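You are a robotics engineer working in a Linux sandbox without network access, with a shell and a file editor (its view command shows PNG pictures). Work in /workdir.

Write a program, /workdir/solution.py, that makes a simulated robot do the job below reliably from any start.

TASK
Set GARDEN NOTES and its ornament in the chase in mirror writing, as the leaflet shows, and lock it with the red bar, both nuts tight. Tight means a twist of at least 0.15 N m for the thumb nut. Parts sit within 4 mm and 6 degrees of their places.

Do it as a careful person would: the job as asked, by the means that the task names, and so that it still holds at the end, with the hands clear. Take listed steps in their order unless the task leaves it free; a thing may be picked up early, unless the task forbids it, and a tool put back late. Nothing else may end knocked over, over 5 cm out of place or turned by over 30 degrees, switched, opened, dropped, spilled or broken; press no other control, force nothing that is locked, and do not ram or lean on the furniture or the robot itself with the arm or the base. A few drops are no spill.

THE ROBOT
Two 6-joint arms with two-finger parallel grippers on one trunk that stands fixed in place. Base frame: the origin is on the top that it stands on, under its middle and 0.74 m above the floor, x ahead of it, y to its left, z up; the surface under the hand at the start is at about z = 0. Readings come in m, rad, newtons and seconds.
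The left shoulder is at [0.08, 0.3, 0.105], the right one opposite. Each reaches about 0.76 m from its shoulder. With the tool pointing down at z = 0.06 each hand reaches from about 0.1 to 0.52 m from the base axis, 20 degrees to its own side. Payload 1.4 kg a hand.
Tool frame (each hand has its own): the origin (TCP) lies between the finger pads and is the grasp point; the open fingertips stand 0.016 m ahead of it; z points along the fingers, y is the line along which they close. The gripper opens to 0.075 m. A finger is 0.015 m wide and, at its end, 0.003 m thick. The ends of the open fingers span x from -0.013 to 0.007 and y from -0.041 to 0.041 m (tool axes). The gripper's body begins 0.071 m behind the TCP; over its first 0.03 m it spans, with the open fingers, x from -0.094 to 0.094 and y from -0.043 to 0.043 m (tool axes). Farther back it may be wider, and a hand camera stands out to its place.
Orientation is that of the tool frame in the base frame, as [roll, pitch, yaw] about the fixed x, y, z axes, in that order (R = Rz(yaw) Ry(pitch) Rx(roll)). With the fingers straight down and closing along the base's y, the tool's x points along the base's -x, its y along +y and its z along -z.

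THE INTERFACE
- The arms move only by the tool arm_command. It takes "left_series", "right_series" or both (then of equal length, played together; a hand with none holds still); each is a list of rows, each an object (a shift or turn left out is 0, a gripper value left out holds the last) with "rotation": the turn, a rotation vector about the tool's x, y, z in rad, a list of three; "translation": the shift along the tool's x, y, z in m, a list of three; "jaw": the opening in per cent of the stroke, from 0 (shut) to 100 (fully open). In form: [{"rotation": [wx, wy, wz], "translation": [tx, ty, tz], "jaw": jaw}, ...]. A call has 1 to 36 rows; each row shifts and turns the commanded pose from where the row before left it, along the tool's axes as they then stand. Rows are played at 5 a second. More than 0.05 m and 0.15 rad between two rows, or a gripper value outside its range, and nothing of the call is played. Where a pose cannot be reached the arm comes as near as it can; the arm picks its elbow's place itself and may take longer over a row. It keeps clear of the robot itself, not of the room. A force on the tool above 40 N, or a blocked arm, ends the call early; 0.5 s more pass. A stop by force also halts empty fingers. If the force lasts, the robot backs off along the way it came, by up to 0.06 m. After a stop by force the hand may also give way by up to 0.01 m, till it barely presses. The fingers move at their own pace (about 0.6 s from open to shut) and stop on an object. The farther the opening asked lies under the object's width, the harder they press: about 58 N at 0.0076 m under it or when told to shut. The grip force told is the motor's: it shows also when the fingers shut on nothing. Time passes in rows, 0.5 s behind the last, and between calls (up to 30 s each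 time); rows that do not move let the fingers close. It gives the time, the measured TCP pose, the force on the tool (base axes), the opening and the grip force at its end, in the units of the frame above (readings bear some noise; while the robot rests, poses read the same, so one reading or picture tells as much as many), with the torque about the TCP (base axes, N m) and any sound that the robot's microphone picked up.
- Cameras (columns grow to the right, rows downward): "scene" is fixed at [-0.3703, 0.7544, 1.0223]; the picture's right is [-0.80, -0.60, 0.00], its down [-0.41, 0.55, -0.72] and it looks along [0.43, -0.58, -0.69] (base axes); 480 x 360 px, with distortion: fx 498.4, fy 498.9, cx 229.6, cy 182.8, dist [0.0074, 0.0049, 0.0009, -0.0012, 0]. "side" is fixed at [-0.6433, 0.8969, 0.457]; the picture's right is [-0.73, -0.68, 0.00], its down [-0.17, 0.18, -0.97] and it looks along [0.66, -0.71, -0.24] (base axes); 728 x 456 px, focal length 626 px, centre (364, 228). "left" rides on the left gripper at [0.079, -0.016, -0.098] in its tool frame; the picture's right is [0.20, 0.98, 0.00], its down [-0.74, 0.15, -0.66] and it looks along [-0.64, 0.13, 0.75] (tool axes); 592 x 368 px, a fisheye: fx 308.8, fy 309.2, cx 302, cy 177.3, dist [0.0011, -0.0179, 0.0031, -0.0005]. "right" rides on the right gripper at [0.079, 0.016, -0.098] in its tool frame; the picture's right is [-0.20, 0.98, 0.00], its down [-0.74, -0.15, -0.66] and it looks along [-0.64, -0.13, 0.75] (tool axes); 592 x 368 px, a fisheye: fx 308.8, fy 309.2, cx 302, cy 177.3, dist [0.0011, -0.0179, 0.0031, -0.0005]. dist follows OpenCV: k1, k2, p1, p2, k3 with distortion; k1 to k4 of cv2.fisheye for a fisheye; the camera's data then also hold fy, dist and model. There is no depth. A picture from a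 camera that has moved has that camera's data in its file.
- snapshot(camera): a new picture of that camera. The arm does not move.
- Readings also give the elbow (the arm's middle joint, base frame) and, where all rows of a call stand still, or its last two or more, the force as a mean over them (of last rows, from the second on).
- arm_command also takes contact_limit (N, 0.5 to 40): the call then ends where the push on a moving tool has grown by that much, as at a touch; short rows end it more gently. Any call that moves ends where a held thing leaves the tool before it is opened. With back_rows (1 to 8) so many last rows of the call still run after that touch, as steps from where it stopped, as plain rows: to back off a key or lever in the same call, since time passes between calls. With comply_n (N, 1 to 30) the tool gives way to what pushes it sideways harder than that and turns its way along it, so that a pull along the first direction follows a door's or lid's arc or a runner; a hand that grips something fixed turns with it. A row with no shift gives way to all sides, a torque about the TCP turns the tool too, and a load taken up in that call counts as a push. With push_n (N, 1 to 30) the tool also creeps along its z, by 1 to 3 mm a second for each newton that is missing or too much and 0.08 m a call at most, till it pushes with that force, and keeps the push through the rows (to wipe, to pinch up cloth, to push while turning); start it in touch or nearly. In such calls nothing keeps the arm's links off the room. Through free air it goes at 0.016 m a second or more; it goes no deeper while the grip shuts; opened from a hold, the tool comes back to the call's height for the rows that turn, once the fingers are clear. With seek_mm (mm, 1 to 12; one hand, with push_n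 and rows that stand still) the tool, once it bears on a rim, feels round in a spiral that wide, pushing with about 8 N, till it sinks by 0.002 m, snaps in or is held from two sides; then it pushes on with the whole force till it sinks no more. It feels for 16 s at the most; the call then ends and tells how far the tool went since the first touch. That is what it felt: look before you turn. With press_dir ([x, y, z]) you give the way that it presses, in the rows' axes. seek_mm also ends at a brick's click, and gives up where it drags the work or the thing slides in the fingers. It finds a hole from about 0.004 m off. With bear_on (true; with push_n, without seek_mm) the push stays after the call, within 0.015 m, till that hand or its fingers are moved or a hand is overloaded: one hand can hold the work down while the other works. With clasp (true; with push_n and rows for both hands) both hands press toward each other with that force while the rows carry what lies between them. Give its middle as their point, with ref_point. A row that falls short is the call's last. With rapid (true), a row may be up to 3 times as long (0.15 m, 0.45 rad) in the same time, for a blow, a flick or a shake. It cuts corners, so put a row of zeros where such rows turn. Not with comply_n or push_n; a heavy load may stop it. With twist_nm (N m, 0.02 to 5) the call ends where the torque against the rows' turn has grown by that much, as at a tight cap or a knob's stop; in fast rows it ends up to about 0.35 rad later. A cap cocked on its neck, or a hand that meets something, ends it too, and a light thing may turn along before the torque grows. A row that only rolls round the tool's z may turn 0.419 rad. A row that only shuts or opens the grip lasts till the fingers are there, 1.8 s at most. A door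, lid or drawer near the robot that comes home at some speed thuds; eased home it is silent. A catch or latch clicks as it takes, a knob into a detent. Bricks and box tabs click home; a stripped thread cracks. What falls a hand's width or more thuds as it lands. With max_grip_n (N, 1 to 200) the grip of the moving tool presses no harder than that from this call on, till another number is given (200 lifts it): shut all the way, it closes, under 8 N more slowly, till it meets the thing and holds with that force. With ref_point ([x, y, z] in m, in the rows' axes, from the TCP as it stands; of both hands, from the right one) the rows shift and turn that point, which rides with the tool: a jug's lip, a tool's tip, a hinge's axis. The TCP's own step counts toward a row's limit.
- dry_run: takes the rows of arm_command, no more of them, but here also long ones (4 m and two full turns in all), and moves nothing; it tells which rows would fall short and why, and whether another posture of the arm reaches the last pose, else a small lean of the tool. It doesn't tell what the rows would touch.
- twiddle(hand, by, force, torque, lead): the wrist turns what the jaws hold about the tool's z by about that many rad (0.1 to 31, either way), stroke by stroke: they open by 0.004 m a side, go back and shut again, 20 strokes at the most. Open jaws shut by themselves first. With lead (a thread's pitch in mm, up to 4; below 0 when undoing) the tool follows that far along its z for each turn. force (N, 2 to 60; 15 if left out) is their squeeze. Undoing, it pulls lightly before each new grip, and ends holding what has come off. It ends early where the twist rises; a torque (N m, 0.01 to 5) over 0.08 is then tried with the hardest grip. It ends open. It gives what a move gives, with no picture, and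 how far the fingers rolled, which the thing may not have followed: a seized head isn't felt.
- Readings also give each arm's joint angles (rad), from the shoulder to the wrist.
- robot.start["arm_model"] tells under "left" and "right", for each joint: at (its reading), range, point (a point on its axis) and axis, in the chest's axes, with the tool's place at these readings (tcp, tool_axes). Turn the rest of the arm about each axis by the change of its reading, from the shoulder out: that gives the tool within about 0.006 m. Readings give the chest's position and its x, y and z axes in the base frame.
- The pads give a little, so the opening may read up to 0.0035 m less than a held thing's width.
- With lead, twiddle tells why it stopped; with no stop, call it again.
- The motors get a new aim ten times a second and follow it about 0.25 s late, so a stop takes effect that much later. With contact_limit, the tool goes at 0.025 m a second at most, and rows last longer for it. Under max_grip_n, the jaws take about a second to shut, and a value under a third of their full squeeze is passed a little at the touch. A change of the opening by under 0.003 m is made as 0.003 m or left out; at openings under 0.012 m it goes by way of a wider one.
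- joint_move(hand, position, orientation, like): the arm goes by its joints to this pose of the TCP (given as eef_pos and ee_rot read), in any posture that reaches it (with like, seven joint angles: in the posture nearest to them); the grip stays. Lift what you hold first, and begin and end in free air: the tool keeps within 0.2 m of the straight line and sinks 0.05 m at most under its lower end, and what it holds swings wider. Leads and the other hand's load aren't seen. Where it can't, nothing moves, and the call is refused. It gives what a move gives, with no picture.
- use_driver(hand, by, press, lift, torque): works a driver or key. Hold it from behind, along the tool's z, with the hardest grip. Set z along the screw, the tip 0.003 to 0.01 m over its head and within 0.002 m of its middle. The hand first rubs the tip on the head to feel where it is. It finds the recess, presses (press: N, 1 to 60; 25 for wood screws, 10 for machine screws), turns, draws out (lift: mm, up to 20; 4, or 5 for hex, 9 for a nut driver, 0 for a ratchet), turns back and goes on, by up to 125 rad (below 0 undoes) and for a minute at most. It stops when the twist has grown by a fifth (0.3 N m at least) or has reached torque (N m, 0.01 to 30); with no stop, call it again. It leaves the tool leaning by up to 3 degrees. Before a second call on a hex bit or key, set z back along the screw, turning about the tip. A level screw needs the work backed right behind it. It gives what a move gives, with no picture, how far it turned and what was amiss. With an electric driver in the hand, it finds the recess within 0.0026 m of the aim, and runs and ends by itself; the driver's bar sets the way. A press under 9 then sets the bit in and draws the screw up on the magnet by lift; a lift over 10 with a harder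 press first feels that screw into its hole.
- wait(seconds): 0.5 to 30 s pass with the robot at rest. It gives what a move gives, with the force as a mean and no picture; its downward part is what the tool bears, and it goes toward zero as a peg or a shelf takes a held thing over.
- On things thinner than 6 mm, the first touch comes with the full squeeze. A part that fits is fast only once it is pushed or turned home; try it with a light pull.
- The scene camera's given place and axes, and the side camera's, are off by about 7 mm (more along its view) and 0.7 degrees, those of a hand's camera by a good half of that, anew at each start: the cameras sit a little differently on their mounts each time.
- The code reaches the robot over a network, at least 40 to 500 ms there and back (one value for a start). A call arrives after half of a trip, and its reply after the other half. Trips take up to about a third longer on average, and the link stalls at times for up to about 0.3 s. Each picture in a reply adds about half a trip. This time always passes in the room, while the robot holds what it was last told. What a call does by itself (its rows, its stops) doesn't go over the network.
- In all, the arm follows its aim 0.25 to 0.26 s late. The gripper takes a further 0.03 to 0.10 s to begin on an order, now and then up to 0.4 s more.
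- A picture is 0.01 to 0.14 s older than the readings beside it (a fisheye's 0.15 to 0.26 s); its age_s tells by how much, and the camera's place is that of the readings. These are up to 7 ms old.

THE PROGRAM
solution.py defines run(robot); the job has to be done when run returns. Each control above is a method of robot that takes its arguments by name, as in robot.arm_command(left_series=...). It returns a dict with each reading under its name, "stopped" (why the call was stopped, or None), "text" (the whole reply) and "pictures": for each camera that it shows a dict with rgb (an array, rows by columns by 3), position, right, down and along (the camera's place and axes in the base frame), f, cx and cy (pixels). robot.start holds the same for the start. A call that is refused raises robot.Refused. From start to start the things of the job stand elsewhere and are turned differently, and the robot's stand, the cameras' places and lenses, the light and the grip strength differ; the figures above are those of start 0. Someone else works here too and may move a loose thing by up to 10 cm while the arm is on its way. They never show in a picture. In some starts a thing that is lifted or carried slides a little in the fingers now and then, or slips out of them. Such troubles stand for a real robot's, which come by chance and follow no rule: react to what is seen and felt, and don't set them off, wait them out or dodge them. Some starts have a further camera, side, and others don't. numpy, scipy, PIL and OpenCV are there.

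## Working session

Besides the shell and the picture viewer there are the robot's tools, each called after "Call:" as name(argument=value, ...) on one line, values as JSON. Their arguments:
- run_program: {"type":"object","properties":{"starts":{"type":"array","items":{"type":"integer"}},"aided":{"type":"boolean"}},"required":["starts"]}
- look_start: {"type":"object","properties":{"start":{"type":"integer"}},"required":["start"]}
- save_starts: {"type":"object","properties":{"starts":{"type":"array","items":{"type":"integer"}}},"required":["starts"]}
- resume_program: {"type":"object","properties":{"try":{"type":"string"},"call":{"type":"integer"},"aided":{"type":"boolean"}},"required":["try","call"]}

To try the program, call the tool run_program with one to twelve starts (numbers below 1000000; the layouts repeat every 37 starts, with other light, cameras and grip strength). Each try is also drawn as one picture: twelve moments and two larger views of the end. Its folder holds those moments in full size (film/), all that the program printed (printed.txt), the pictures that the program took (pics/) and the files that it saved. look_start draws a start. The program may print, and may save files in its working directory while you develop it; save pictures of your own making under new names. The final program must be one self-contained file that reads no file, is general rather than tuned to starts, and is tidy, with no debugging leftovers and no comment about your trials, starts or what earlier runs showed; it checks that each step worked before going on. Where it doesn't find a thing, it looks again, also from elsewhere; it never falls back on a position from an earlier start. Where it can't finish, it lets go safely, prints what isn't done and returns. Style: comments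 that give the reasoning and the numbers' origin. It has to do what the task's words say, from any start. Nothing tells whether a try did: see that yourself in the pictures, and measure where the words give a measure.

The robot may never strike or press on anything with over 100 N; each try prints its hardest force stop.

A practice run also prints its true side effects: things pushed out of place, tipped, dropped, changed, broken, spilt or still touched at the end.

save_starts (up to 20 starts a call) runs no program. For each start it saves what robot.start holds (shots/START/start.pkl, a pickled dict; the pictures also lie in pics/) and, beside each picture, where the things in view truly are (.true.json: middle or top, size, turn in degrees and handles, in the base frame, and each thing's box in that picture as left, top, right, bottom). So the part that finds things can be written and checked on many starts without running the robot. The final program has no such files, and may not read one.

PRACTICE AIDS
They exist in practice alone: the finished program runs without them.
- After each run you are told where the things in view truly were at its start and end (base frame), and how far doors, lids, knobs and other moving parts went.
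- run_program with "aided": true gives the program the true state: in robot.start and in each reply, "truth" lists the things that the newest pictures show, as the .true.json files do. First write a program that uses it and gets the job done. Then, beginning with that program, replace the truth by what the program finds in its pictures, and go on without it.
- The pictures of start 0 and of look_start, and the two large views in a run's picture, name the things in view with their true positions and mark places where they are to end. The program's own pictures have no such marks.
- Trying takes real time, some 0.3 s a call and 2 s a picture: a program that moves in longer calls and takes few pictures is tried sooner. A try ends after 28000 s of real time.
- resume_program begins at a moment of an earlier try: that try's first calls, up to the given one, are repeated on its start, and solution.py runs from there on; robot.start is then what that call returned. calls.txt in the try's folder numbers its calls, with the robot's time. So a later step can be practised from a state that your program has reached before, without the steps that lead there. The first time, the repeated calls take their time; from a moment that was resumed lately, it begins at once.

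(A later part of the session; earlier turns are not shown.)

```bash
cd /workdir; cat dev/build.sh; python dev/fake.py 3 2>&1 | tail -2 | cut -c1-200; dev/build.sh x 'CAP=5400'; rm -rf keep/src033; cp -r src keep/src033
```

```text
#!/bin/bash
# build.sh -> clean solution.py ; build.sh x [python lines] -> with logging
cd /workdir; cat src/*.py > solution.py
if [ "$1" = x ]; then cat dev/reg.py dev/xlib.py >> solution.py; shift; for l in "$@"; do echo "$l" >> solution.py; done; fi
python3 -m py_compile solution.py && rm -rf __pycache__
The forme is set and locked.
3 t1236 looks86 cpu27 lim-0.00 wall4 low43@stick:l0/0=2 | survey10 (230) (230) regrasps 4
```

Call:
run_program(starts=[231,232,233,234,235,236,237,238,239,240,241,242])

```text
start 231: the program ran to its end; ended at 1399 s after 558 calls; force stops 0; side effects: none; picture: runs/033_start231/film.png
truly, at the start (base frame, m): type chase middle [0.375, -0.03, 0.013], turned -90.0 degrees; spacing stick middle [0.364, 0.255, 0.007], turned 5.0 degrees; letter g block middle [0.269, -0.178, 0.012], turned 93.0 degrees; letter a block middle [0.317, 0.137, 0.012], turned 3.0 degrees; letter r block middle [0.253, -0.083, 0.012], turned 164.0 degrees; letter d block middle [0.262, 0.164, 0.012], turned 70.0 degrees; letter e block middle [0.196, 0.13, 0.012], turned 23.0 degrees; letter n block middle [0.36, -0.315, 0.012], turned -168.0 degrees; spacing stick middle [0.353, 0.351, 0.007], turned -19.0 degrees; letter n block middle [0.455, 0.191, 0.012], turned 27.0 degrees; letter o block middle [0.336, -0.23, 0.012], turned -112.0 degrees; letter t block middle [0.391, 0.201, 0.012], turned 19.0 degrees; letter e block middle [0.154, -0.104, 0.012], turned -5.0 degrees; letter s block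 middle [0.166, -0.189, 0.012], turned 149.0 degrees; leaf block middle [0.202, 0.218, 0.012], turned -81.0 degrees; spacing stick middle [0.342, -0.383, 0.007], turned -173.0 degrees
truly, at the end (base frame, m): type chase middle [0.375, -0.03, 0.013], turned -90.0 degrees; spacing stick middle [0.439, -0.03, 0.014], turned -90.0 degrees; letter g block middle [0.412, -0.095, 0.019], turned -90.0 degrees; letter a block middle [0.412, -0.066, 0.019], turned -90.0 degrees; letter r block middle [0.412, -0.039, 0.019], turned -90.0 degrees; letter d block middle [0.412, -0.014, 0.019], turned -90.0 degrees; letter e block middle [0.412, 0.009, 0.019], turned -90.0 degrees; letter n block middle [0.357, -0.093, 0.019], turned -90.0 degrees; spacing stick middle [0.384, -0.029, 0.014], turned -90.0 degrees; letter n block middle [0.412, 0.035, 0.019], turned -90.0 degrees; letter o block middle [0.357, -0.063, 0.019], turned -90.0 degrees; letter t block middle [0.357, -0.037, 0.019], turned -90.0 degrees; letter e block middle [0.357, -0.015, 0.019], turned -90.0 degrees; letter s block middle [0.357, 0.005, 0.019], turned -90.0 degrees; leaf block middle [0.357, 0.034, 0.019], turned -90.0 degrees; spacing stick middle [0.329, -0.03, 0.014], turned -90.0 degrees
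[134] R: the R does not lie as it seemed to
[558] The forme is set and locked.

start 232: the program ran to its end; ended at 1611 s after 686 calls; force stops 0; side effects: none; picture: runs/033_start232/film.png
truly, at the start (base frame, m): type chase middle [0.356, 0.018, 0.013], turned -87.0 degrees; spacing stick middle [0.296, 0.226, 0.007], turned 109.0 degrees; letter g block middle [0.215, -0.178, 0.012], turned 29.0 degrees; letter a block middle [0.491, 0.072, 0.012], turned -116.0 degrees; letter r block middle [0.177, -0.105, 0.012], turned -16.0 degrees; letter d block middle [0.183, 0.153, 0.012], turned 134.0 degrees; letter e block middle [0.407, 0.165, 0.012], turned 113.0 degrees; letter n block middle [0.469, -0.19, 0.012], turned 65.0 degrees; spacing stick middle [0.196, 0.38, 0.007], turned -37.0 degrees; letter n block middle [0.565, 0.248, 0.012], turned 71.0 degrees; letter o block middle [0.198, -0.405, 0.012], turned -86.0 degrees; letter t block middle [0.179, 0.061, 0.012], turned -68.0 degrees; letter e block middle [0.16, -0.211, 0.012], turned -140.0 degrees; letter s block middle [0.385, -0.122, 0.012], turned -35.0 degrees; leaf block middle [0.155, 0.271, 0.012], turned -58.0 degrees; spacing stick middle [0.255, -0.298, 0.007], turned 179.0 degrees
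truly, at the end (base frame, m): type chase middle [0.356, 0.018, 0.013], turned -87.0 degrees; spacing stick middle [0.42, 0.022, 0.014], turned 93.0 degrees; letter g block middle [0.396, -0.045, 0.019], turned -87.0 degrees; letter a block middle [0.395, -0.016, 0.019], turned -87.0 degrees; letter r block middle [0.393, 0.012, 0.019], turned -87.0 degrees; letter d block middle [0.392, 0.037, 0.019], turned -87.0 degrees; letter e block middle [0.391, 0.06, 0.019], turned -87.0 degrees; letter n block middle [0.389, 0.086, 0.019], turned 93.0 degrees; spacing stick middle [0.31, 0.016, 0.014], turned -87.0 degrees; letter n block middle [0.341, -0.046, 0.019], turned -87.0 degrees; letter o block middle [0.34, -0.015, 0.019], turned 93.0 degrees; letter t block middle [0.338, 0.011, 0.019], turned -87.0 degrees; letter e block middle [0.337, 0.032, 0.019], turned -87.0 degrees; letter s block middle [0.336, 0.053, 0.019], turned -87.0 degrees; leaf block middle [0.334, 0.081, 0.019], turned -87.0 degrees; spacing stick middle [0.365, 0.019, 0.014], turned -87.0 degrees
[686] The forme is set and locked.

start 233: the program ran to its end; ended at 1510 s after 660 calls; force stops 0; side effects: none; picture: runs/033_start233/film.png
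truly, at the start (base frame, m): type chase middle [0.37, -0.034, 0.013], turned -91.0 degrees; spacing stick middle [0.311, 0.255, 0.007], turned 178.0 degrees; letter g block middle [0.123, -0.001, 0.012], turned -163.0 degrees; letter a block middle [0.485, 0.134, 0.012], turned 87.0 degrees; letter r block middle [0.257, -0.277, 0.012], turned -27.0 degrees; letter d block middle [0.428, 0.143, 0.012], turned -52.0 degrees; letter e block middle [0.499, 0.071, 0.012], turned 74.0 degrees; letter n block middle [0.371, -0.381, 0.012], turned 1.0 degrees; spacing stick middle [0.498, 0.319, 0.007], turned 179.0 degrees; letter n block middle [0.318, 0.1, 0.012], turned -38.0 degrees; letter o block middle [0.38, -0.238, 0.012], turned 176.0 degrees; letter t block middle [0.355, 0.17, 0.012], turned -33.0 degrees; letter e block middle [0.519, -0.29, 0.012], turned 94.0 degrees; letter s block middle [0.259, -0.199, 0.012], turned -29.0 degrees; leaf block middle [0.191, 0.162, 0.012], turned 59.0 degrees; spacing stick middle [0.271, -0.333, 0.007], turned 4.0 degrees
truly, at the end (base frame, m): type chase middle [0.37, -0.034, 0.013], turned -91.0 degrees; spacing stick middle [0.38, -0.034, 0.014], turned 89.0 degrees; letter g block middle [0.406, -0.1, 0.019], turned -91.0 degrees; letter a block middle [0.406, -0.071, 0.019], turned -91.0 degrees; letter r block middle [0.407, -0.044, 0.019], turned -91.0 degrees; letter d block middle [0.408, -0.018, 0.019], turned -91.0 degrees; letter e block middle [0.353, -0.019, 0.019], turned -91.0 degrees; letter n block middle [0.351, -0.097, 0.019], turned -91.0 degrees; spacing stick middle [0.325, -0.032, 0.014], turned 89.0 degrees; letter n block middle [0.409, 0.03, 0.019], turned -91.0 degrees; letter o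 block middle [0.352, -0.066, 0.019], turned -91.0 degrees; letter t block middle [0.352, -0.04, 0.019], turned -91.0 degrees; letter e block middle [0.408, 0.004, 0.019], turned -91.0 degrees; letter s block middle [0.353, 0.002, 0.019], turned -91.0 degrees; leaf block middle [0.354, 0.03, 0.019], turned -91.0 degrees; spacing stick middle [0.435, -0.036, 0.014], turned 89.0 degrees
[660] The forme is set and locked.

start 234: the program ran to its end; ended at 1643 s after 664 calls; force stops 0; side effects: none; picture: runs/033_start234/film.png
truly, at the start (base frame, m): type chase middle [0.372, -0.02, 0.013], turned 92.0 degrees; spacing stick middle [0.375, 0.336, 0.007], turned -166.0 degrees; letter g block middle [0.367, -0.362, 0.012], turned -125.0 degrees; letter a block middle [0.385, 0.126, 0.012], turned -79.0 degrees; letter r block middle [0.436, -0.375, 0.012], turned -164.0 degrees; letter d block middle [0.477, 0.129, 0.012], turned -173.0 degrees; letter e block middle [0.21, 0.25, 0.012], turned -162.0 degrees; letter n block middle [0.253, -0.331, 0.012], turned 68.0 degrees; spacing stick middle [0.313, 0.199, 0.007], turned 100.0 degrees; letter n block middle [0.55, 0.248, 0.012], turned -62.0 degrees; letter o block middle [0.522, -0.312, 0.012], turned 107.0 degrees; letter t block middle [0.227, 0.087, 0.012], turned -76.0 degrees; letter e block middle [0.224, -0.098, 0.012], turned -40.0 degrees; letter s block middle [0.473, -0.205, 0.012], turned 4.0 degrees; leaf block middle [0.387, 0.196, 0.012], turned 18.0 degrees; spacing stick middle [0.321, -0.179, 0.007], turned 163.0 degrees
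truly, at the end (base frame, m): type chase middle [0.372, -0.02, 0.013], turned 92.0 degrees; spacing stick middle [0.418, -0.019, 0.014], turned 92.0 degrees; letter g block middle [0.333, 0.044, 0.019], turned 92.0 degrees; letter a block middle [0.334, 0.015, 0.019], turned 92.0 degrees; letter r block middle [0.335, -0.012, 0.019], turned 92.0 degrees; letter d block middle [0.336, -0.037, 0.019], turned 92.0 degrees; letter e block middle [0.391, -0.034, 0.019], turned 92.0 degrees; letter n block middle [0.337, -0.086, 0.019], turned 92.0 degrees; spacing stick middle [0.308, -0.023, 0.014], turned 92.0 degrees; letter n block middle [0.388, 0.044, 0.019], turned -88.0 degrees; letter o block middle [0.389, 0.013, 0.019], turned -88.0 degrees; letter t block middle [0.39, -0.013, 0.019], turned 92.0 degrees; letter e block middle [0.336, -0.06, 0.019], turned 92.0 degrees; letter s block middle [0.391, -0.055, 0.019], turned 92.0 degrees; leaf block middle [0.392, -0.083, 0.019], turned 92.0 degrees; spacing stick middle [0.363, -0.02, 0.014], turned -88.0 degrees
[664] The forme is set and locked.

start 235: the program ran to its end; ended at 1530 s after 629 calls; force stops 0; side effects: none; picture: runs/033_start235/film.png
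truly, at the start (base frame, m): type chase middle [0.356, -0.033, 0.013], turned -90.0 degrees; spacing stick middle [0.234, 0.354, 0.007], turned -121.0 degrees; letter g block middle [0.488, -0.05, 0.012], turned 174.0 degrees; letter a block middle [0.433, 0.125, 0.012], turned 32.0 degrees; letter r block middle [0.219, -0.387, 0.012], turned 71.0 degrees; letter d block middle [0.421, 0.225, 0.012], turned -28.0 degrees; letter e block middle [0.4, 0.31, 0.012], turned -101.0 degrees; letter n block middle [0.394, -0.262, 0.012], turned -94.0 degrees; spacing stick middle [0.15, 0.037, 0.007], turned -92.0 degrees; letter n block middle [0.255, 0.18, 0.012], turned 25.0 degrees; letter o block middle [0.291, 0.113, 0.012], turned 49.0 degrees; letter t block middle [0.444, -0.169, 0.012], turned 172.0 degrees; letter e block middle [0.195, -0.029, 0.012], turned -21.0 degrees; letter s block middle [0.127, -0.134, 0.012], turned -146.0 degrees; leaf block middle [0.379, -0.199, 0.012], turned 137.0 degrees; spacing stick middle [0.393, -0.337, 0.007], turned -3.0 degrees
truly, at the end (base frame, m): type chase middle [0.356, -0.033, 0.013], turned -90.0 degrees; spacing stick middle [0.311, -0.033, 0.014], turned 90.0 degrees; letter g block middle [0.394, -0.098, 0.019], turned -90.0 degrees; letter a block middle [0.393, -0.07, 0.019], turned -90.0 degrees; letter r block middle [0.393, -0.042, 0.019], turned -90.0 degrees; letter d block middle [0.393, -0.017, 0.019], turned -90.0 degrees; letter e block middle [0.338, -0.019, 0.019], turned -90.0 degrees; letter n block middle [0.339, -0.097, 0.019], turned 90.0 degrees; spacing stick middle [0.421, -0.034, 0.014], turned -90.0 degrees; letter n block middle [0.393, 0.032, 0.019], turned -90.0 degrees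; letter o block middle [0.338, -0.066, 0.019], turned -90.0 degrees; letter t block middle [0.338, -0.04, 0.019], turned -90.0 degrees; letter e block middle [0.393, 0.006, 0.019], turned -90.0 degrees; letter s block middle [0.338, 0.002, 0.019], turned -90.0 degrees; leaf block middle [0.338, 0.03, 0.019], turned -90.0 degrees; spacing stick middle [0.366, -0.033, 0.014], turned 90.0 degrees
[629] The forme is set and locked.

start 236: the program ran to its end; ended at 1514 s after 625 calls; force stops 0; side effects: none; picture: runs/033_start236/film.png
truly, at the start (base frame, m): type chase middle [0.392, 0.006, 0.013], turned -83.0 degrees; spacing stick middle [0.45, 0.233, 0.007], turned -159.0 degrees; letter g block middle [0.121, -0.164, 0.012], turned 81.0 degrees; letter a block middle [0.255, 0.086, 0.012], turned -132.0 degrees; letter r block middle [0.176, -0.178, 0.012], turned 167.0 degrees; letter d block middle [0.302, 0.339, 0.012], turned 111.0 degrees; letter e block middle [0.342, -0.16, 0.012], turned 1.0 degrees; letter n block middle [0.342, -0.358, 0.012], turned 10.0 degrees; spacing stick middle [0.149, 0.169, 0.007], turned -115.0 degrees; letter n block middle [0.315, 0.248, 0.012], turned 108.0 degrees; letter o block middle [0.53, -0.382, 0.012], turned 85.0 degrees; letter t block middle [0.331, 0.147, 0.012], turned 64.0 degrees; letter e block middle [0.308, -0.234, 0.012], turned -104.0 degrees; letter s block middle [0.41, -0.139, 0.012], turned -95.0 degrees; leaf block middle [0.409, -0.2, 0.012], turned 101.0 degrees; spacing stick middle [0.328, -0.278, 0.007], turned 2.0 degrees
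truly, at the end (base frame, m): type chase middle [0.392, 0.006, 0.013], turned -83.0 degrees; spacing stick middle [0.402, 0.008, 0.014], turned 97.0 degrees; letter g block middle [0.437, -0.055, 0.019], turned -83.0 degrees; letter a block middle [0.433, -0.026, 0.019], turned -83.0 degrees; letter r block middle [0.43, 0.001, 0.019], turned -83.0 degrees; letter d block middle [0.427, 0.026, 0.019], turned -83.0 degrees; letter e block middle [0.373, 0.019, 0.019], turned -83.0 degrees; letter n block middle [0.382, -0.059, 0.019], turned 97.0 degrees; spacing stick middle [0.347, 0.002, 0.014], turned -83.0 degrees; letter n block middle [0.422, 0.075, 0.019], turned 97.0 degrees; letter o block middle [0.378, -0.029, 0.019], turned 97.0 degrees; letter t block middle [0.375, -0.003, 0.019], turned -83.0 degrees; letter e block middle [0.425, 0.049, 0.019], turned -83.0 degrees; letter s block middle [0.37, 0.039, 0.019], turned -83.0 degrees; leaf block middle [0.367, 0.067, 0.019], turned -83.0 degrees; spacing stick middle [0.456, 0.014, 0.014], turned -83.0 degrees
[331] O: something is in the way, 4 mm too high
[625] The forme is set and locked.

start 237: the program ran to its end; ended at 1643 s after 623 calls; force stops 0; side effects: none; picture: runs/033_start237/film.png
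truly, at the start (base frame, m): type chase middle [0.412, -0.113, 0.013], turned -96.0 degrees; spacing stick middle [0.279, 0.244, 0.007], turned -167.0 degrees; letter g block middle [0.384, -0.357, 0.012], turned 173.0 degrees; letter a block middle [0.248, 0.021, 0.012], turned 11.0 degrees; letter r block middle [0.176, -0.006, 0.012], turned 120.0 degrees; letter d block middle [0.251, 0.101, 0.012], turned -180.0 degrees; letter e block middle [0.281, -0.107, 0.012], turned -43.0 degrees; letter n block middle [0.379, -0.258, 0.012], turned -73.0 degrees; spacing stick middle [0.355, 0.181, 0.007], turned 3.0 degrees; letter n block middle [0.181, 0.061, 0.012], turned -105.0 degrees; letter o block middle [0.445, 0.03, 0.012], turned -180.0 degrees; letter t block middle [0.272, -0.046, 0.012], turned 56.0 degrees; letter e block middle [0.213, -0.094, 0.012], turned -95.0 degrees; letter s block middle [0.16, -0.184, 0.012], turned 55.0 degrees; leaf block middle [0.358, 0.063, 0.012], turned -157.0 degrees; spacing stick middle [0.462, -0.336, 0.007], turned 95.0 degrees
truly, at the end (base frame, m): type chase middle [0.412, -0.113, 0.013], turned -96.0 degrees; spacing stick middle [0.422, -0.115, 0.014], turned 84.0 degrees; letter g block middle [0.442, -0.182, 0.019], turned -96.0 degrees; letter a block middle [0.445, -0.154, 0.019], turned -96.0 degrees; letter r block middle [0.448, -0.126, 0.019], turned -96.0 degrees; letter d block middle [0.451, -0.101, 0.019], turned -96.0 degrees; letter e block middle [0.454, -0.078, 0.019], turned -96.0 degrees; letter n block middle [0.388, -0.175, 0.019], turned 84.0 degrees; spacing stick middle [0.368, -0.108, 0.014], turned -96.0 degrees; letter n block middle [0.457, -0.053, 0.019], turned -96.0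 degrees; letter o block middle [0.391, -0.144, 0.019], turned -96.0 degrees; letter t block middle [0.394, -0.118, 0.019], turned -96.0 degrees; letter e block middle [0.396, -0.097, 0.019], turned -96.0 degrees; letter s block middle [0.399, -0.076, 0.019], turned -96.0 degrees; leaf block middle [0.402, -0.048, 0.019], turned -96.0 degrees; spacing stick middle [0.477, -0.121, 0.014], turned -96.0 degrees
[209] stick: the stick does not lie as it seemed to
[445] nut: the nut has slipped
[623] The forme is set and locked.

start 238: the program ran to its end; ended at 1631 s after 676 calls; force stops 0; side effects: none; picture: runs/033_start238/film.png
truly, at the start (base frame, m): type chase middle [0.375, -0.438, 0.013], turned -100.0 degrees; spacing stick middle [0.447, -0.159, 0.007], turned 3.0 degrees; letter g block middle [0.155, -0.266, 0.012], turned -90.0 degrees; letter a block middle [0.485, -0.278, 0.012], turned -168.0 degrees; letter r block middle [0.121, -0.447, 0.012], turned 33.0 degrees; letter d block middle [0.323, -0.149, 0.012], turned -178.0 degrees; letter e block middle [0.207, -0.21, 0.012], turned 118.0 degrees; letter n block middle [0.256, -0.693, 0.012], turned 158.0 degrees; spacing stick middle [0.193, -0.043, 0.007], turned 159.0 degrees; letter n block middle [0.308, -0.018, 0.012], turned 162.0 degrees; letter o block middle [0.347, -0.607, 0.012], turned -164.0 degrees; letter t block middle [0.405, -0.29, 0.012], turned -156.0 degrees; letter e block middle [0.312, -0.265, 0.012], turned 131.0 degrees; letter s block middle [0.479, -0.618, 0.012], turned -170.0 degrees; leaf block middle [0.215, -0.402, 0.012], turned 19.0 degrees; spacing stick middle [0.435, -0.707, 0.007], turned 20.0 degrees
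truly, at the end (base frame, m): type chase middle [0.375, -0.438, 0.013], turned -100.0 degrees; spacing stick middle [0.384, -0.44, 0.014], turned 80.0 degrees; letter g block middle [0.4, -0.509, 0.019], turned -100.0 degrees; letter a block middle [0.405, -0.48, 0.019], turned -100.0 degrees; letter r block middle [0.41, -0.453, 0.019], turned -100.0 degrees; letter d block middle [0.414, -0.428, 0.019], turned -100.0 degrees; letter e block middle [0.419, -0.406, 0.019], turned -100.0 degrees; letter n block middle [0.423, -0.38, 0.019], turned 80.0 degrees; spacing stick middle [0.438, -0.45, 0.014], turned -100.0 degrees; letter n block middle [0.346, -0.496, 0.019], turned -100.0 degrees; letter o block middle [0.352, -0.467, 0.019], turned 80.0 degrees; letter t block middle [0.356, -0.441, 0.019], turned -100.0 degrees; letter e block middle [0.36, -0.42, 0.019], turned -100.0 degrees; letter s block middle [0.364, -0.399, 0.019], turned -100.0 degrees; leaf block middle [0.369, -0.372, 0.019], turned -100.0 degrees; spacing stick middle [0.33, -0.429, 0.014], turned -100.0 degrees
[198] The aim could not be set anew: it found no way there; nothing moved
[507] bar: the bar lies 4 mm off its place
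[512] bar: the bar lies 5 mm off its place
[517] bar: the bar lies 4 mm off its place
[522] bar: the bar lies 4 mm off its place
[676] The forme is set and locked.

start 239: the program ran to its end; ended at 1528 s after 652 calls; force stops 0; side effects: none; picture: runs/033_start239/film.png
truly, at the start (base frame, m): type chase middle [0.375, -0.03, 0.013], turned -90.0 degrees; spacing stick middle [0.446, 0.251, 0.007], turned 33.0 degrees; letter g block middle [0.491, -0.06, 0.012], turned -80.0 degrees; letter a block middle [0.472, 0.124, 0.012], turned -172.0 degrees; letter r block middle [0.308, -0.241, 0.012], turned -156.0 degrees; letter d block middle [0.247, -0.178, 0.012], turned 110.0 degrees; letter e block middle [0.314, 0.3, 0.012], turned -67.0 degrees; letter n block middle [0.313, -0.169, 0.012], turned 126.0 degrees; spacing stick middle [0.186, 0.198, 0.007], turned -37.0 degrees; letter n block middle [0.145, -0.097, 0.012], turned -74.0 degrees; letter o block middle [0.246, -0.31, 0.012], turned -92.0 degrees; letter t block middle [0.329, 0.215, 0.012], turned -20.0 degrees; letter e block middle [0.476, -0.295, 0.012], turned -88.0 degrees; letter s block middle [0.497, -0.204, 0.012], turned 106.0 degrees; leaf block middle [0.421, -0.184, 0.012], turned -10.0 degrees; spacing stick middle [0.353, -0.365, 0.007], turned -54.0 degrees
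truly, at the end (base frame, m): type chase middle [0.374, -0.029, 0.013], turned -90.0 degrees; spacing stick middle [0.439, -0.029, 0.014], turned -90.0 degrees; letter g block middle [0.411, -0.095, 0.019], turned -90.0 degrees; letter a block middle [0.412, -0.066, 0.019], turned -90.0 degrees; letter r block middle [0.412, -0.039, 0.019], turned -90.0 degrees; letter d block middle [0.412, -0.013, 0.019], turned -90.0 degrees; letter e block middle [0.412, 0.009, 0.019], turned -90.0 degrees; letter n block middle [0.356, -0.093, 0.019], turned -90.0 degrees; spacing stick middle [0.384, -0.029, 0.014], turned -90.0 degrees; letter n block middle [0.412, 0.035, 0.019], turned -90.0 degrees; letter o block middle [0.357, -0.062, 0.019], turned -90.0 degrees; letter t block middle [0.357, -0.036, 0.019], turned -90.0 degrees; letter e block middle [0.357, -0.014, 0.019], turned -90.0 degrees; letter s block middle [0.357, 0.006, 0.019], turned -90.0 degrees; leaf block middle [0.357, 0.034, 0.019], turned -90.0 degrees; spacing stick middle [0.329, -0.03, 0.014], turned 90.0 degrees
[489] bar: the bar lies 4 mm off its place
[652] The forme is set and locked.

start 240: the program ran to its end; ended at 1758 s after 706 calls; force stops 0; side effects: none; picture: runs/033_start240/film.png
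truly, at the start (base frame, m): type chase middle [0.373, -0.046, 0.013], turned 78.0 degrees; spacing stick middle [0.341, 0.245, 0.007], turned 5.0 degrees; letter g block middle [0.418, -0.208, 0.012], turned 77.0 degrees; letter a block middle [0.379, 0.112, 0.012], turned 87.0 degrees; letter r block middle [0.285, -0.247, 0.012], turned 50.0 degrees; letter d block middle [0.122, -0.068, 0.012], turned -147.0 degrees; letter e block middle [0.122, 0.135, 0.012], turned 179.0 degrees; letter n block middle [0.358, -0.311, 0.012], turned 84.0 degrees; spacing stick middle [0.395, 0.332, 0.007], turned -2.0 degrees; letter n block middle [0.158, 0.25, 0.012], turned 68.0 degrees; letter o block middle [0.348, -0.391, 0.012], turned -165.0 degrees; letter t block middle [0.507, 0.258, 0.012], turned -146.0 degrees; letter e block middle [0.103, -0.124, 0.012], turned -85.0 degrees; letter s block middle [0.224, -0.187, 0.012], turned 7.0 degrees; leaf block middle [0.239, 0.171, 0.012], turned -166.0 degrees; spacing stick middle [0.135, -0.265, 0.007], turned -92.0 degrees
truly, at the end (base frame, m): type chase middle [0.373, -0.048, 0.013], turned 77.0 degrees; spacing stick middle [0.31, -0.034, 0.014], turned -103.0 degrees; letter g block middle [0.352, 0.025, 0.019], turned 77.0 degrees; letter a block middle [0.346, -0.004, 0.019], turned 77.0 degrees; letter r block middle [0.339, -0.031, 0.019], turned 77.0 degrees; letter d block middle [0.333, -0.055, 0.019], turned 77.0 degrees; letter e block middle [0.328, -0.078, 0.019], turned 77.0 degrees; letter n block middle [0.322, -0.103, 0.019], turned 77.0 degrees; spacing stick middle [0.364, -0.046, 0.014], turned -103.0 degrees; letter n block middle [0.405, 0.01, 0.019], turned 77.0 degrees; letter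 o block middle [0.398, -0.02, 0.019], turned -103.0 degrees; letter t block middle [0.392, -0.045, 0.019], turned 77.0 degrees; letter e block middle [0.388, -0.066, 0.019], turned 77.0 degrees; letter s block middle [0.383, -0.086, 0.019], turned 77.0 degrees; leaf block middle [0.377, -0.114, 0.019], turned 77.0 degrees; spacing stick middle [0.418, -0.058, 0.014], turned -103.0 degrees
[365] The aim could not be set anew: it found no way there; nothing moved
[706] The forme is set and locked.

start 241: the program ran to its end; ended at 1630 s after 590 calls; force stops 0; side effects: none; picture: runs/033_start241/film.png
truly, at the start (base frame, m): type chase middle [0.375, -0.13, 0.013], turned -90.0 degrees; spacing stick middle [0.5, 0.165, 0.007], turned -21.0 degrees; letter g block middle [0.438, -0.308, 0.012], turned 65.0 degrees; letter a block middle [0.208, -0.121, 0.012], turned -41.0 degrees; letter r block middle [0.498, -0.108, 0.012], turned 170.0 degrees; letter d block middle [0.481, 0.053, 0.012], turned 164.0 degrees; letter e block middle [0.34, 0.047, 0.012], turned 53.0 degrees; letter n block middle [0.231, -0.206, 0.012], turned 93.0 degrees; spacing stick middle [0.227, 0.206, 0.007], turned -163.0 degrees; letter n block middle [0.27, 0.108, 0.012], turned 59.0 degrees; letter o block middle [0.187, -0.059, 0.012], turned -146.0 degrees; letter t block middle [0.389, 0.042, 0.012], turned -175.0 degrees; letter e block middle [0.256, 0.007, 0.012], turned 101.0 degrees; letter s block middle [0.203, -0.411, 0.012], turned 76.0 degrees; leaf block middle [0.352, -0.329, 0.012], turned 72.0 degrees; spacing stick middle [0.272, -0.327, 0.007], turned -76.0 degrees
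truly, at the end (base frame, m): type chase middle [0.375, -0.13, 0.013], turned -90.0 degrees; spacing stick middle [0.384, -0.129, 0.014], turned -90.0 degrees; letter g block middle [0.412, -0.195, 0.019], turned -90.0 degrees; letter a block middle [0.412, -0.166, 0.019], turned -90.0 degrees; letter r block middle [0.412, -0.139, 0.019], turned -90.0 degrees; letter d block middle [0.412, -0.114, 0.019], turned -90.0 degrees; letter e block middle [0.357, -0.115, 0.019], turned -90.0 degrees; letter n block middle [0.412, -0.065, 0.019], turned 90.0 degrees; spacing stick middle [0.329, -0.13, 0.014], turned 90.0 degrees; letter n block middle [0.357, -0.193, 0.019], turned 90.0 degrees; letter o block middle [0.357, -0.163, 0.019], turned -90.0 degrees; letter t block middle [0.357, -0.137, 0.019], turned -90.0 degrees; letter e block middle [0.412, -0.091, 0.019], turned -90.0 degrees; letter s block middle [0.357, -0.095, 0.019], turned -90.0 degrees; leaf block middle [0.357, -0.066, 0.019], turned -90.0 degrees; spacing stick middle [0.439, -0.13, 0.014], turned 90.0 degrees
[590] The forme is set and locked.

start 242: the program ran to its end; ended at 1593 s after 612 calls; force stops 0; side effects: none; picture: runs/033_start242/film.png
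truly, at the start (base frame, m): type chase middle [0.393, -0.141, 0.013], turned -87.0 degrees; spacing stick middle [0.338, 0.157, 0.007], turned 3.0 degrees; letter g block middle [0.201, -0.161, 0.012], turned -149.0 degrees; letter a block middle [0.293, 0.265, 0.012], turned 76.0 degrees; letter r block middle [0.412, -0.295, 0.012], turned 54.0 degrees; letter d block middle [0.388, 0.037, 0.012], turned 59.0 degrees; letter e block middle [0.22, -0.071, 0.012], turned -109.0 degrees; letter n block middle [0.473, -0.342, 0.012], turned 155.0 degrees; spacing stick middle [0.387, 0.208, 0.007], turned 0.0 degrees; letter n block middle [0.309, 0.025, 0.012], turned -51.0 degrees; letter o block middle [0.319, -0.282, 0.012], turned -85.0 degrees; letter t block middle [0.452, 0.088, 0.012], turned -32.0 degrees; letter e block middle [0.123, -0.096, 0.012], turned -116.0 degrees; letter s block middle [0.327, -0.345, 0.012], turned -125.0 degrees; leaf block middle [0.47, 0.011, 0.012], turned -49.0 degrees; spacing stick middle [0.21, -0.316, 0.007], turned -139.0 degrees
truly, at the end (base frame, m): type chase middle [0.393, -0.141, 0.013], turned -87.0 degrees; spacing stick middle [0.403, -0.141, 0.014], turned -87.0 degrees; letter g block middle [0.433, -0.205, 0.019], turned -87.0 degrees; letter a block middle [0.432, -0.176, 0.019], turned -87.0 degrees; letter r block middle [0.43, -0.148, 0.019], turned -87.0 degrees; letter d block middle [0.429, -0.123, 0.019], turned -87.0 degrees; letter e block middle [0.428, -0.1, 0.019], turned -87.0 degrees; letter n block middle [0.378, -0.205, 0.019], turned 93.0 degrees; spacing stick middle [0.348, -0.144, 0.014], turned 93.0 degrees; letter n block middle [0.427, -0.074, 0.019], turned 93.0 degrees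; letter o block middle [0.377, -0.175, 0.019], turned 93.0 degrees; letter t block middle [0.375, -0.149, 0.019], turned -87.0 degrees; letter e block middle [0.374, -0.127, 0.019], turned -87.0 degrees; letter s block middle [0.373, -0.107, 0.019], turned -87.0 degrees; leaf block middle [0.372, -0.078, 0.019], turned -87.0 degrees; spacing stick middle [0.457, -0.138, 0.014], turned 93.0 degrees
[612] The forme is set and locked.
```

```bash
cd /workdir; cat dev/ends.py; python dev/ends.py 033; for s in 231 232 233 234 235 236 237 238 239 240 241 242; do echo -n "$s: "; grep -E "twist.*STOP" runs/033_start$s/log.txt | sed -E 's/^([0-9]+) .* (M-?[0-9.]+) .*/\1:\2/' | tr '\n' ' '; grep END runs/033_start$s/log.txt; done
```

```text
# ends.py prefix: top view of the chase from each run's last look
exec(open('/workdir/dev/S.py').read())
ims=[]
for d in sorted(glob.glob(f'/workdir/runs/{sys.argv[1]}*')):
    best=None;rs=list(recs(os.path.basename(d)));r=rs[-1];sc,a=state(r);v=view_of(r,sc,a);ch=sc.of_kind('chase')[0]
    g=np.linspace(-.105,.105,330);P=apply(inverse(v.camera)@ch.pose,np.stack([*np.meshgrid(g,-g),np.full((330,330),.024)],-1))
    im=np.ascontiguousarray(View.pick(r['pic']['rgb'],v.project(P)));cv2.putText(im,d[-8:],(4,14),0,.5,(255,255,0),1,cv2.LINE_AA);ims.append(im)
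sheet(ims,5)
231: 477:M-0.26 479:M-0.09 551:M-0.24 553:M-0.08 END t 1399 real 2439
232: 603:M-0.17 605:M-0.15 678:M-0.26 680:M-0.04 END t 1611 real 2897
233: 563:M-0.22 565:M-0.07 653:M-0.26 655:M-0.09 END t 1510 real 2565
234: 575:M-0.21 577:M-0.09 657:M-0.22 659:M-0.02 END t 1643 real 2766
235: 505:M-0.17 507:M-0.01 622:M-0.25 624:M-0.08 END t 1530 real 2945
236: 523:M-0.15 525:M-0.04 618:M-0.19 620:M-0.11 END t 1514 real 2611
237: 523:M-0.11 525:M-0.06 616:M-0.18 618:M-0.15 END t 1643 real 2859
238: 598:M-0.28 600:M-0.06 669:M-0.21 671:M-0.14 END t 1631 real 2790
239: 566:M-0.29 568:M-0.19 644:M-0.29 646:M-0.07 END t 1528 real 2817
240: 572:M-0.24 574:M-0.16 699:M-0.25 701:M0.00 END t 1758 real 3127
241: 509:M-0.21 511:M0.01 583:M-0.17 585:M-0.08 END t 1630 real 2960
242: 517:M-0.19 519:M-0.02 604:M-0.29 606:M-0.11 END t 1593 real 2672
```

View /tmp/m1.png

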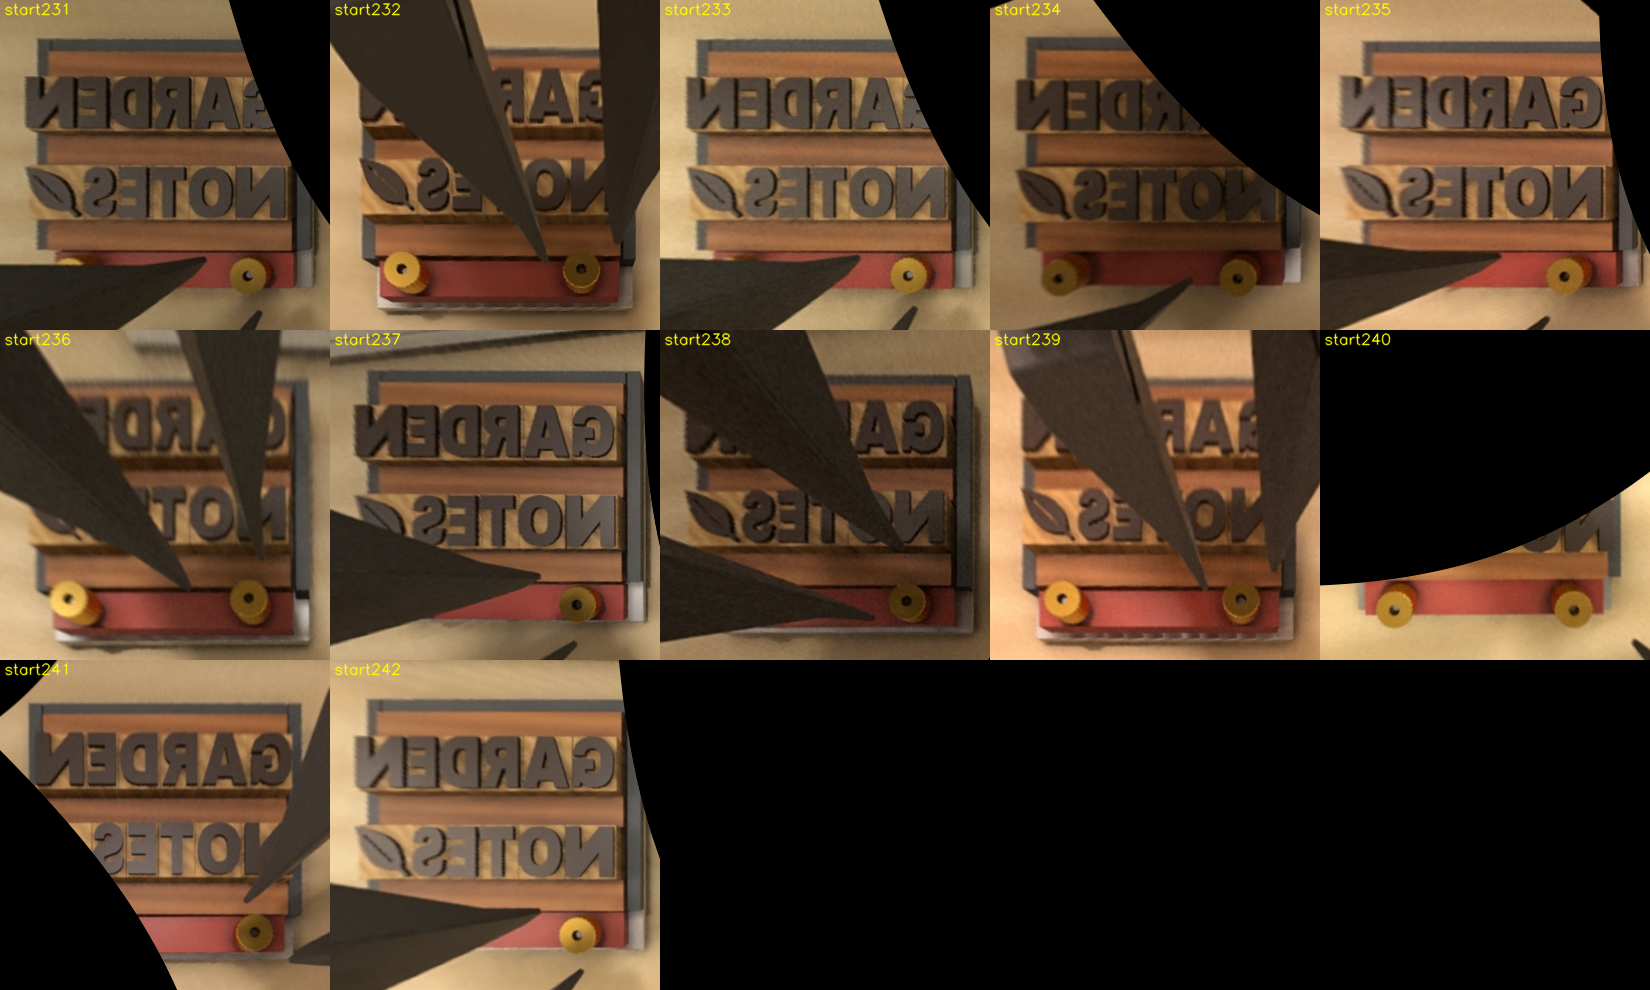

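```bash
cd /workdir; grep -h -E "^(477|479|551|553) " runs/033_start231/texts.txt | cut -c1-700; echo; grep -h -E "^(509|511) " runs/033_start241/texts.txt | cut -c1-700; echo; awk '$1>=500 && $1<=513' runs/033_start241/log.txt | cut -c1-200; echo; awk '/===== 15/{f=1} /===== 16/{f=0} f' runs/033_start238/log.txt | cut -c1-170 | tail -52
```

```text
477 time: 1147.2
479 time: 1149.8
551 time: 1386.7
553 time: 1389.3

509 time: 1354.5
511 time: 1358.8

500 1324 l work.set_nut.screw  T[ 1.2  4.2 22.6] lag [ -1 -37  50 -25  -6   4] F [ 1 -1  1] M0.01 w33.7 
501 1331 l work.set_nut.screw  T[ 5.4  0.9 21.7] lag [  3 -35  36   0   2 -32] F [ 3 -3  1] M-0.02 w33.7 
502 1334 l grasp.settle.shake  T[ 5.8  1.3 24.8] lag [  3 -28  41  -9   0  -3] F [1 0 0] M0.03 w33.7 
503 1336 l grasp.settle.shake  T[ 2.1 -0.4 20.3] lag [  1 -28  26  -4  -1  -2] F [ 2 -1 -1] M-0.02 w33.7 
504 1340 l grasp.settle.shake  T[ 4.5 -0.3 23.9] lag [  3 -25  32  -4  -3  -2] F [-1  2  0] M0.01 w33.7 
505 1342 l grasp.settle.shake  T[ 5.   1.3 22.8] lag [  1 -27  33   2  -3   1] F [0 0 1] M-0.02 w33.7 
506 1345 l grasp.settle.shake  T[ 2.4  1.5 23. ] lag [ -3 -28  35  -5  -3  -2] F [-2  4  0] M0.01 w33.7 
507 1348 l grasp.settle.shake  T[ 2.4 -1.9 21.2] lag [  1 -28  29  -6  -5   0] F [ 1 -3  0] M0.03 w33.7 
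508 1350 l set_nut.screw.grasp  T[ 2.5 -1.8 21.3] lag [  1 -26  26  -3  -5   0] F [ 3 -3  2] M0.02 w21.2 
509 1354 l set_nut.screw.twist  T[-2.8 -1.4 20.3] lag [ -34  -92  136  127  112 1811] F [ 0  1 -1] M-0.21 w21.2 STOP stopped in row 17 (left hand): the torque grew by the amount asked; the commanded p
510 1356 l screw.twist.reset_aim joint_move T[-2.8 -1.4 20.3] lag [0 0 0 0 2 7] F [1 0 0] M0.08 w21.2 
511 1359 l set_nut.screw.twist  T[-2.2 -2.  20.7] lag [ -31  -52   68  114   92 1258] F [0 0 0] M0.01 w21.2 STOP stopped in row 6 (left hand): the torque grew by the amount asked; the commanded pose i
512 1360 l screw.twist.reset_aim joint_move T[-2.2 -2.  20.7] lag [0 0 0 0 0 0] F [0 0 0] M0.00 w21.2 
513 1362 l work.set_nut.screw  T[-2.7 -3.1 20.8] lag [ 0  0  0 -4 -3  3] F [-1  0  0] M0.01 w34.4 

485 1058 r hover.settle.shake  H[-0.5  1.3 23.3  0.  -0.1  0.2] lag [-10  -7  21 -14   0  -2] F [-1  0 -1] M-0.02 w23.2 
486 1061 r hover.settle.shake  H[-0.1  1.1 24.1  0.2 -0.2  0.1] lag [ -9  -3  21 -15  -1  -3] F [-1  0 -1] M0.00 w23.2 
487 1064 r hover.settle.shake  H[-0.4 -0.1 21.6 -0.3 -0.   0.1] lag [ -9  -7  17 -13  -3  -3] F [ 1 -1  0] M0.02 w23.2 
488 1066 r set_bar.lay_bar.shake  H[-1.8 -0.5 19.2  0.   0.6  0. ] lag [ -5   0  22 -27   8   0] F [-1  1  4] M-0.01 w23.2 
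489 1069 r set_bar.lay_bar.shake  H[-2.2 -0.5 19.1 -0.2  0.8  0. ] lag [ -5  -4  25 -31  10   0] F [-3  2  4] M-0.04 w23.2 
490 1072 r hover.settle.shake  H[-0.1 -0.1 22.2 -0.1  0.   0.1] lag [ -7  -6  16 -13  -2  -2] F [ 0  0 -1] M-0.02 w23.2 
491 LOOK r lay_bar.hover.follow 19 chase:40/0.71 bar*:85/0.89 held[ 0.6  0.3 -1.8 -0.5  1.3  0.1]  
492 1075 r hover.settle.shake  H[-0.7 -0.  22.1 -0.2  0.2  0.1] lag [ -7  -8  17 -15   0  -1] F [ 0 -1 -1] M0.02 w23.2 
493 1077 r set_bar.lay_bar.shake  H[ 0.3  0.4 17.5 -0.2  0.2 -0.2] lag [ -4  -8  23 -22   1  -4] F [ 2 -2 -1] M-0.01 w23.2 
494 1080 r set_bar.lay_bar.shake  H[-0.3  0.8 16.9 -0.1  0.1  0. ] lag [ -7  -8  21 -18   1  -2] F [-2  0 -1] M0.01 w23.2 
495 1082 r hover.settle.shake  H[ 0.   1.6 23.4  0.1 -0.1  0.1] lag [ -9  -7  22 -15  -1  -4] F [ 1 -1  0] M-0.02 w23.2 
496 LOOK r lay_bar.hover.follow 19 chase:41/0.79 bar*:65/0.92 held[ 0.7  0.3 -1.7 -0.6  1.3  0.1]  
497 1086 r hover.settle.shake  H[ 0.2  0.1 22.  -0.3  0.1 -0.1] lag [ -6 -11  20 -16  -1  -3] F [ 0  0 -2] M-0.05 w23.2 
498 1088 r set_bar.lay_bar.shake  H[ 0.1 -0.  16.5 -0.1 -0.  -0.1] lag [ -5  -6  19 -17  -2  -3] F [ 0  0 -1] M-0.02 w23.2 
499 1091 r set_bar.lay_bar.shake  H[-0.  -0.5 16.5 -0.3 -0.  -0.1] lag [ -6  -6  19 -19  -4  -5] F [1 0 0] M0.05 w23.2 
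500 1092 r lay_bar.lower.descend  H[ 0.1  0.9 12.2 -0.2 -0.1  0. ] lag [ -9  -6  28 -28  -5  -7] F [0 0 0] M-0.03 w23.2 
501 1093 r set_bar.lay_bar.let_go  T[ 2.4 -0.  28.9] lag [ -9  -6  22 -23  -5  -7] F [0 0 2] M-0.01 w30.0 
502 1095 r lay_bar.let_go.rise  T[ 3.   0.6 64. ] lag [ -4  -7  16 -10  -1  -3] F [ 0  0 -2] M-0.02 w30.0 
503 1097 r set_bar.seat.travel  T[ 9.8  0.3 57.5] lag [ -7  -5  21 -14 -12 -12] F [-1  2  0] M-0.01 w0.0 
504 1099 r set_bar.seat.descend  T[ 6.7 -2.5 26.4] lag [ -8   2  14 -28 -10 -13] F [0 0 1] M0.00 w0.0 
505 1101 r set_bar.seat.rise  T[ 6.8 -1.9 60.6] lag [-6 -7 14 -7  0 -1] F [ 0  0 -2] M-0.02 w0.0 
506 1106 r review.glance.travel   lag [-18 -24  34 -19   3 -23] F [ 1 -1  1] M-0.01 w0.0 
507 LOOK r check.review.glance 19 chase:138/0.80   wall-844
!! bar: the bar lies 4 mm off its place
===== 15 bar call 507 t 1106 real 1816 moves 1541 pics 150 n 91 cpu 97
508 1113 r set_bar.seat.travel  T[ 8.9 -1.9 58.4] lag [ -6  -7  21 -24 -11   6] F [0 0 1] M0.08 w0.0 
509 1116 r set_bar.seat.descend  T[ 8.7 -2.1 26.5] lag [ -5  -4  25 -34 -13  10] F [0 0 2] M0.03 w0.0 
510 1117 r set_bar.seat.rise  T[ 9.  -1.2 61.2] lag [ -4 -10  17 -11   3  -5] F [-1  0 -1] M-0.02 w0.0 
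511 1122 r review.glance.travel   lag [-16 -20  31 -19   6 -18] F [ 2 -1  2] M-0.02 w0.0 
512 LOOK r check.review.glance 19 chase:138/0.81   wall-843
!! bar: the bar lies 5 mm off its place
===== 15 bar call 512 t 1122 real 1839 moves 1560 pics 151 n 92 cpu 101
513 1129 r set_bar.seat.travel  T[ 9.5 -2.8 58.8] lag [ -5  -3  21 -25 -15  12] F [-2  0  1] M0.01 w0.0 
514 1131 r set_bar.seat.descend  T[ 7.4 -1.3 26.6] lag [ -9  -3  23 -31 -12   9] F [-1  0  0] M0.05 w0.0 
515 1133 r set_bar.seat.rise  T[ 5.9 -0.8 60.2] lag [-11  -5   8  -3  -1  -3] F [ 0  0 -1] M0.02 w0.0 
516 1138 r review.glance.travel   lag [-15 -22  31 -17   3 -19] F [0 0 0] M-0.02 w0.0 
517 LOOK r check.review.glance 19 chase:138/0.81   wall-843
!! bar: the bar lies 4 mm off its place
===== 15 bar call 517 t 1138 real 1861 moves 1577 pics 153 n 93 cpu 104
518 1145 r set_bar.seat.travel  T[ 9.4 -2.9 59. ] lag [ -3  -5  21 -27 -12   9] F [-1 -1  1] M0.01 w0.0 
519 1147 r set_bar.seat.descend  T[ 7.4 -1.9 25.8] lag [ -6  -6  21 -31 -10   8] F [-1  0  1] M0.02 w0.0 
520 1149 r set_bar.seat.rise  T[ 7.1 -1.9 59.6] lag [-6 -7 11 -6 -1 -3] F [ 0  0 -1] M0.03 w0.0 
521 1153 r review.glance.travel   lag [-11 -17  27 -19   6 -14] F [ 2 -1  2] M-0.03 w0.0 
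522 LOOK r check.review.glance 19 chase:138/0.81   wall-844
!! bar: the bar lies 4 mm off its place
===== 15 bar call 522 t 1153 real 1885 moves 1596 pics 154 n 94 cpu 108
523 1161 r set_bar.seat.travel  T[ 7.7 -1.6 59.2] lag [ -8  -1  18 -22  -7   7] F [0 0 2] M0.04 w0.0 
524 1163 r set_bar.seat.descend  T[ 7.  -2.1 26.2] lag [-10   1  16 -27 -10   3] F [1 0 2] M0.03 w0.0 
525 1165 r set_bar.seat.rise  T[ 7.9 -1.8 59. ] lag [ -2 -14  14  -7   1  -1] F [ 0  0 -1] M-0.03 w0.0 
526 1169 r review.glance.travel   lag [-13 -22  25 -15   6 -16] F [ 1 -1  1] M-0.03 w0.0 
527 LOOK r check.review.glance 19 chase:138/0.82   wall-844
DONE 15 bar [ 0.3 -1.3 -0.   0.  -0.   0.3] 68/0.79
```

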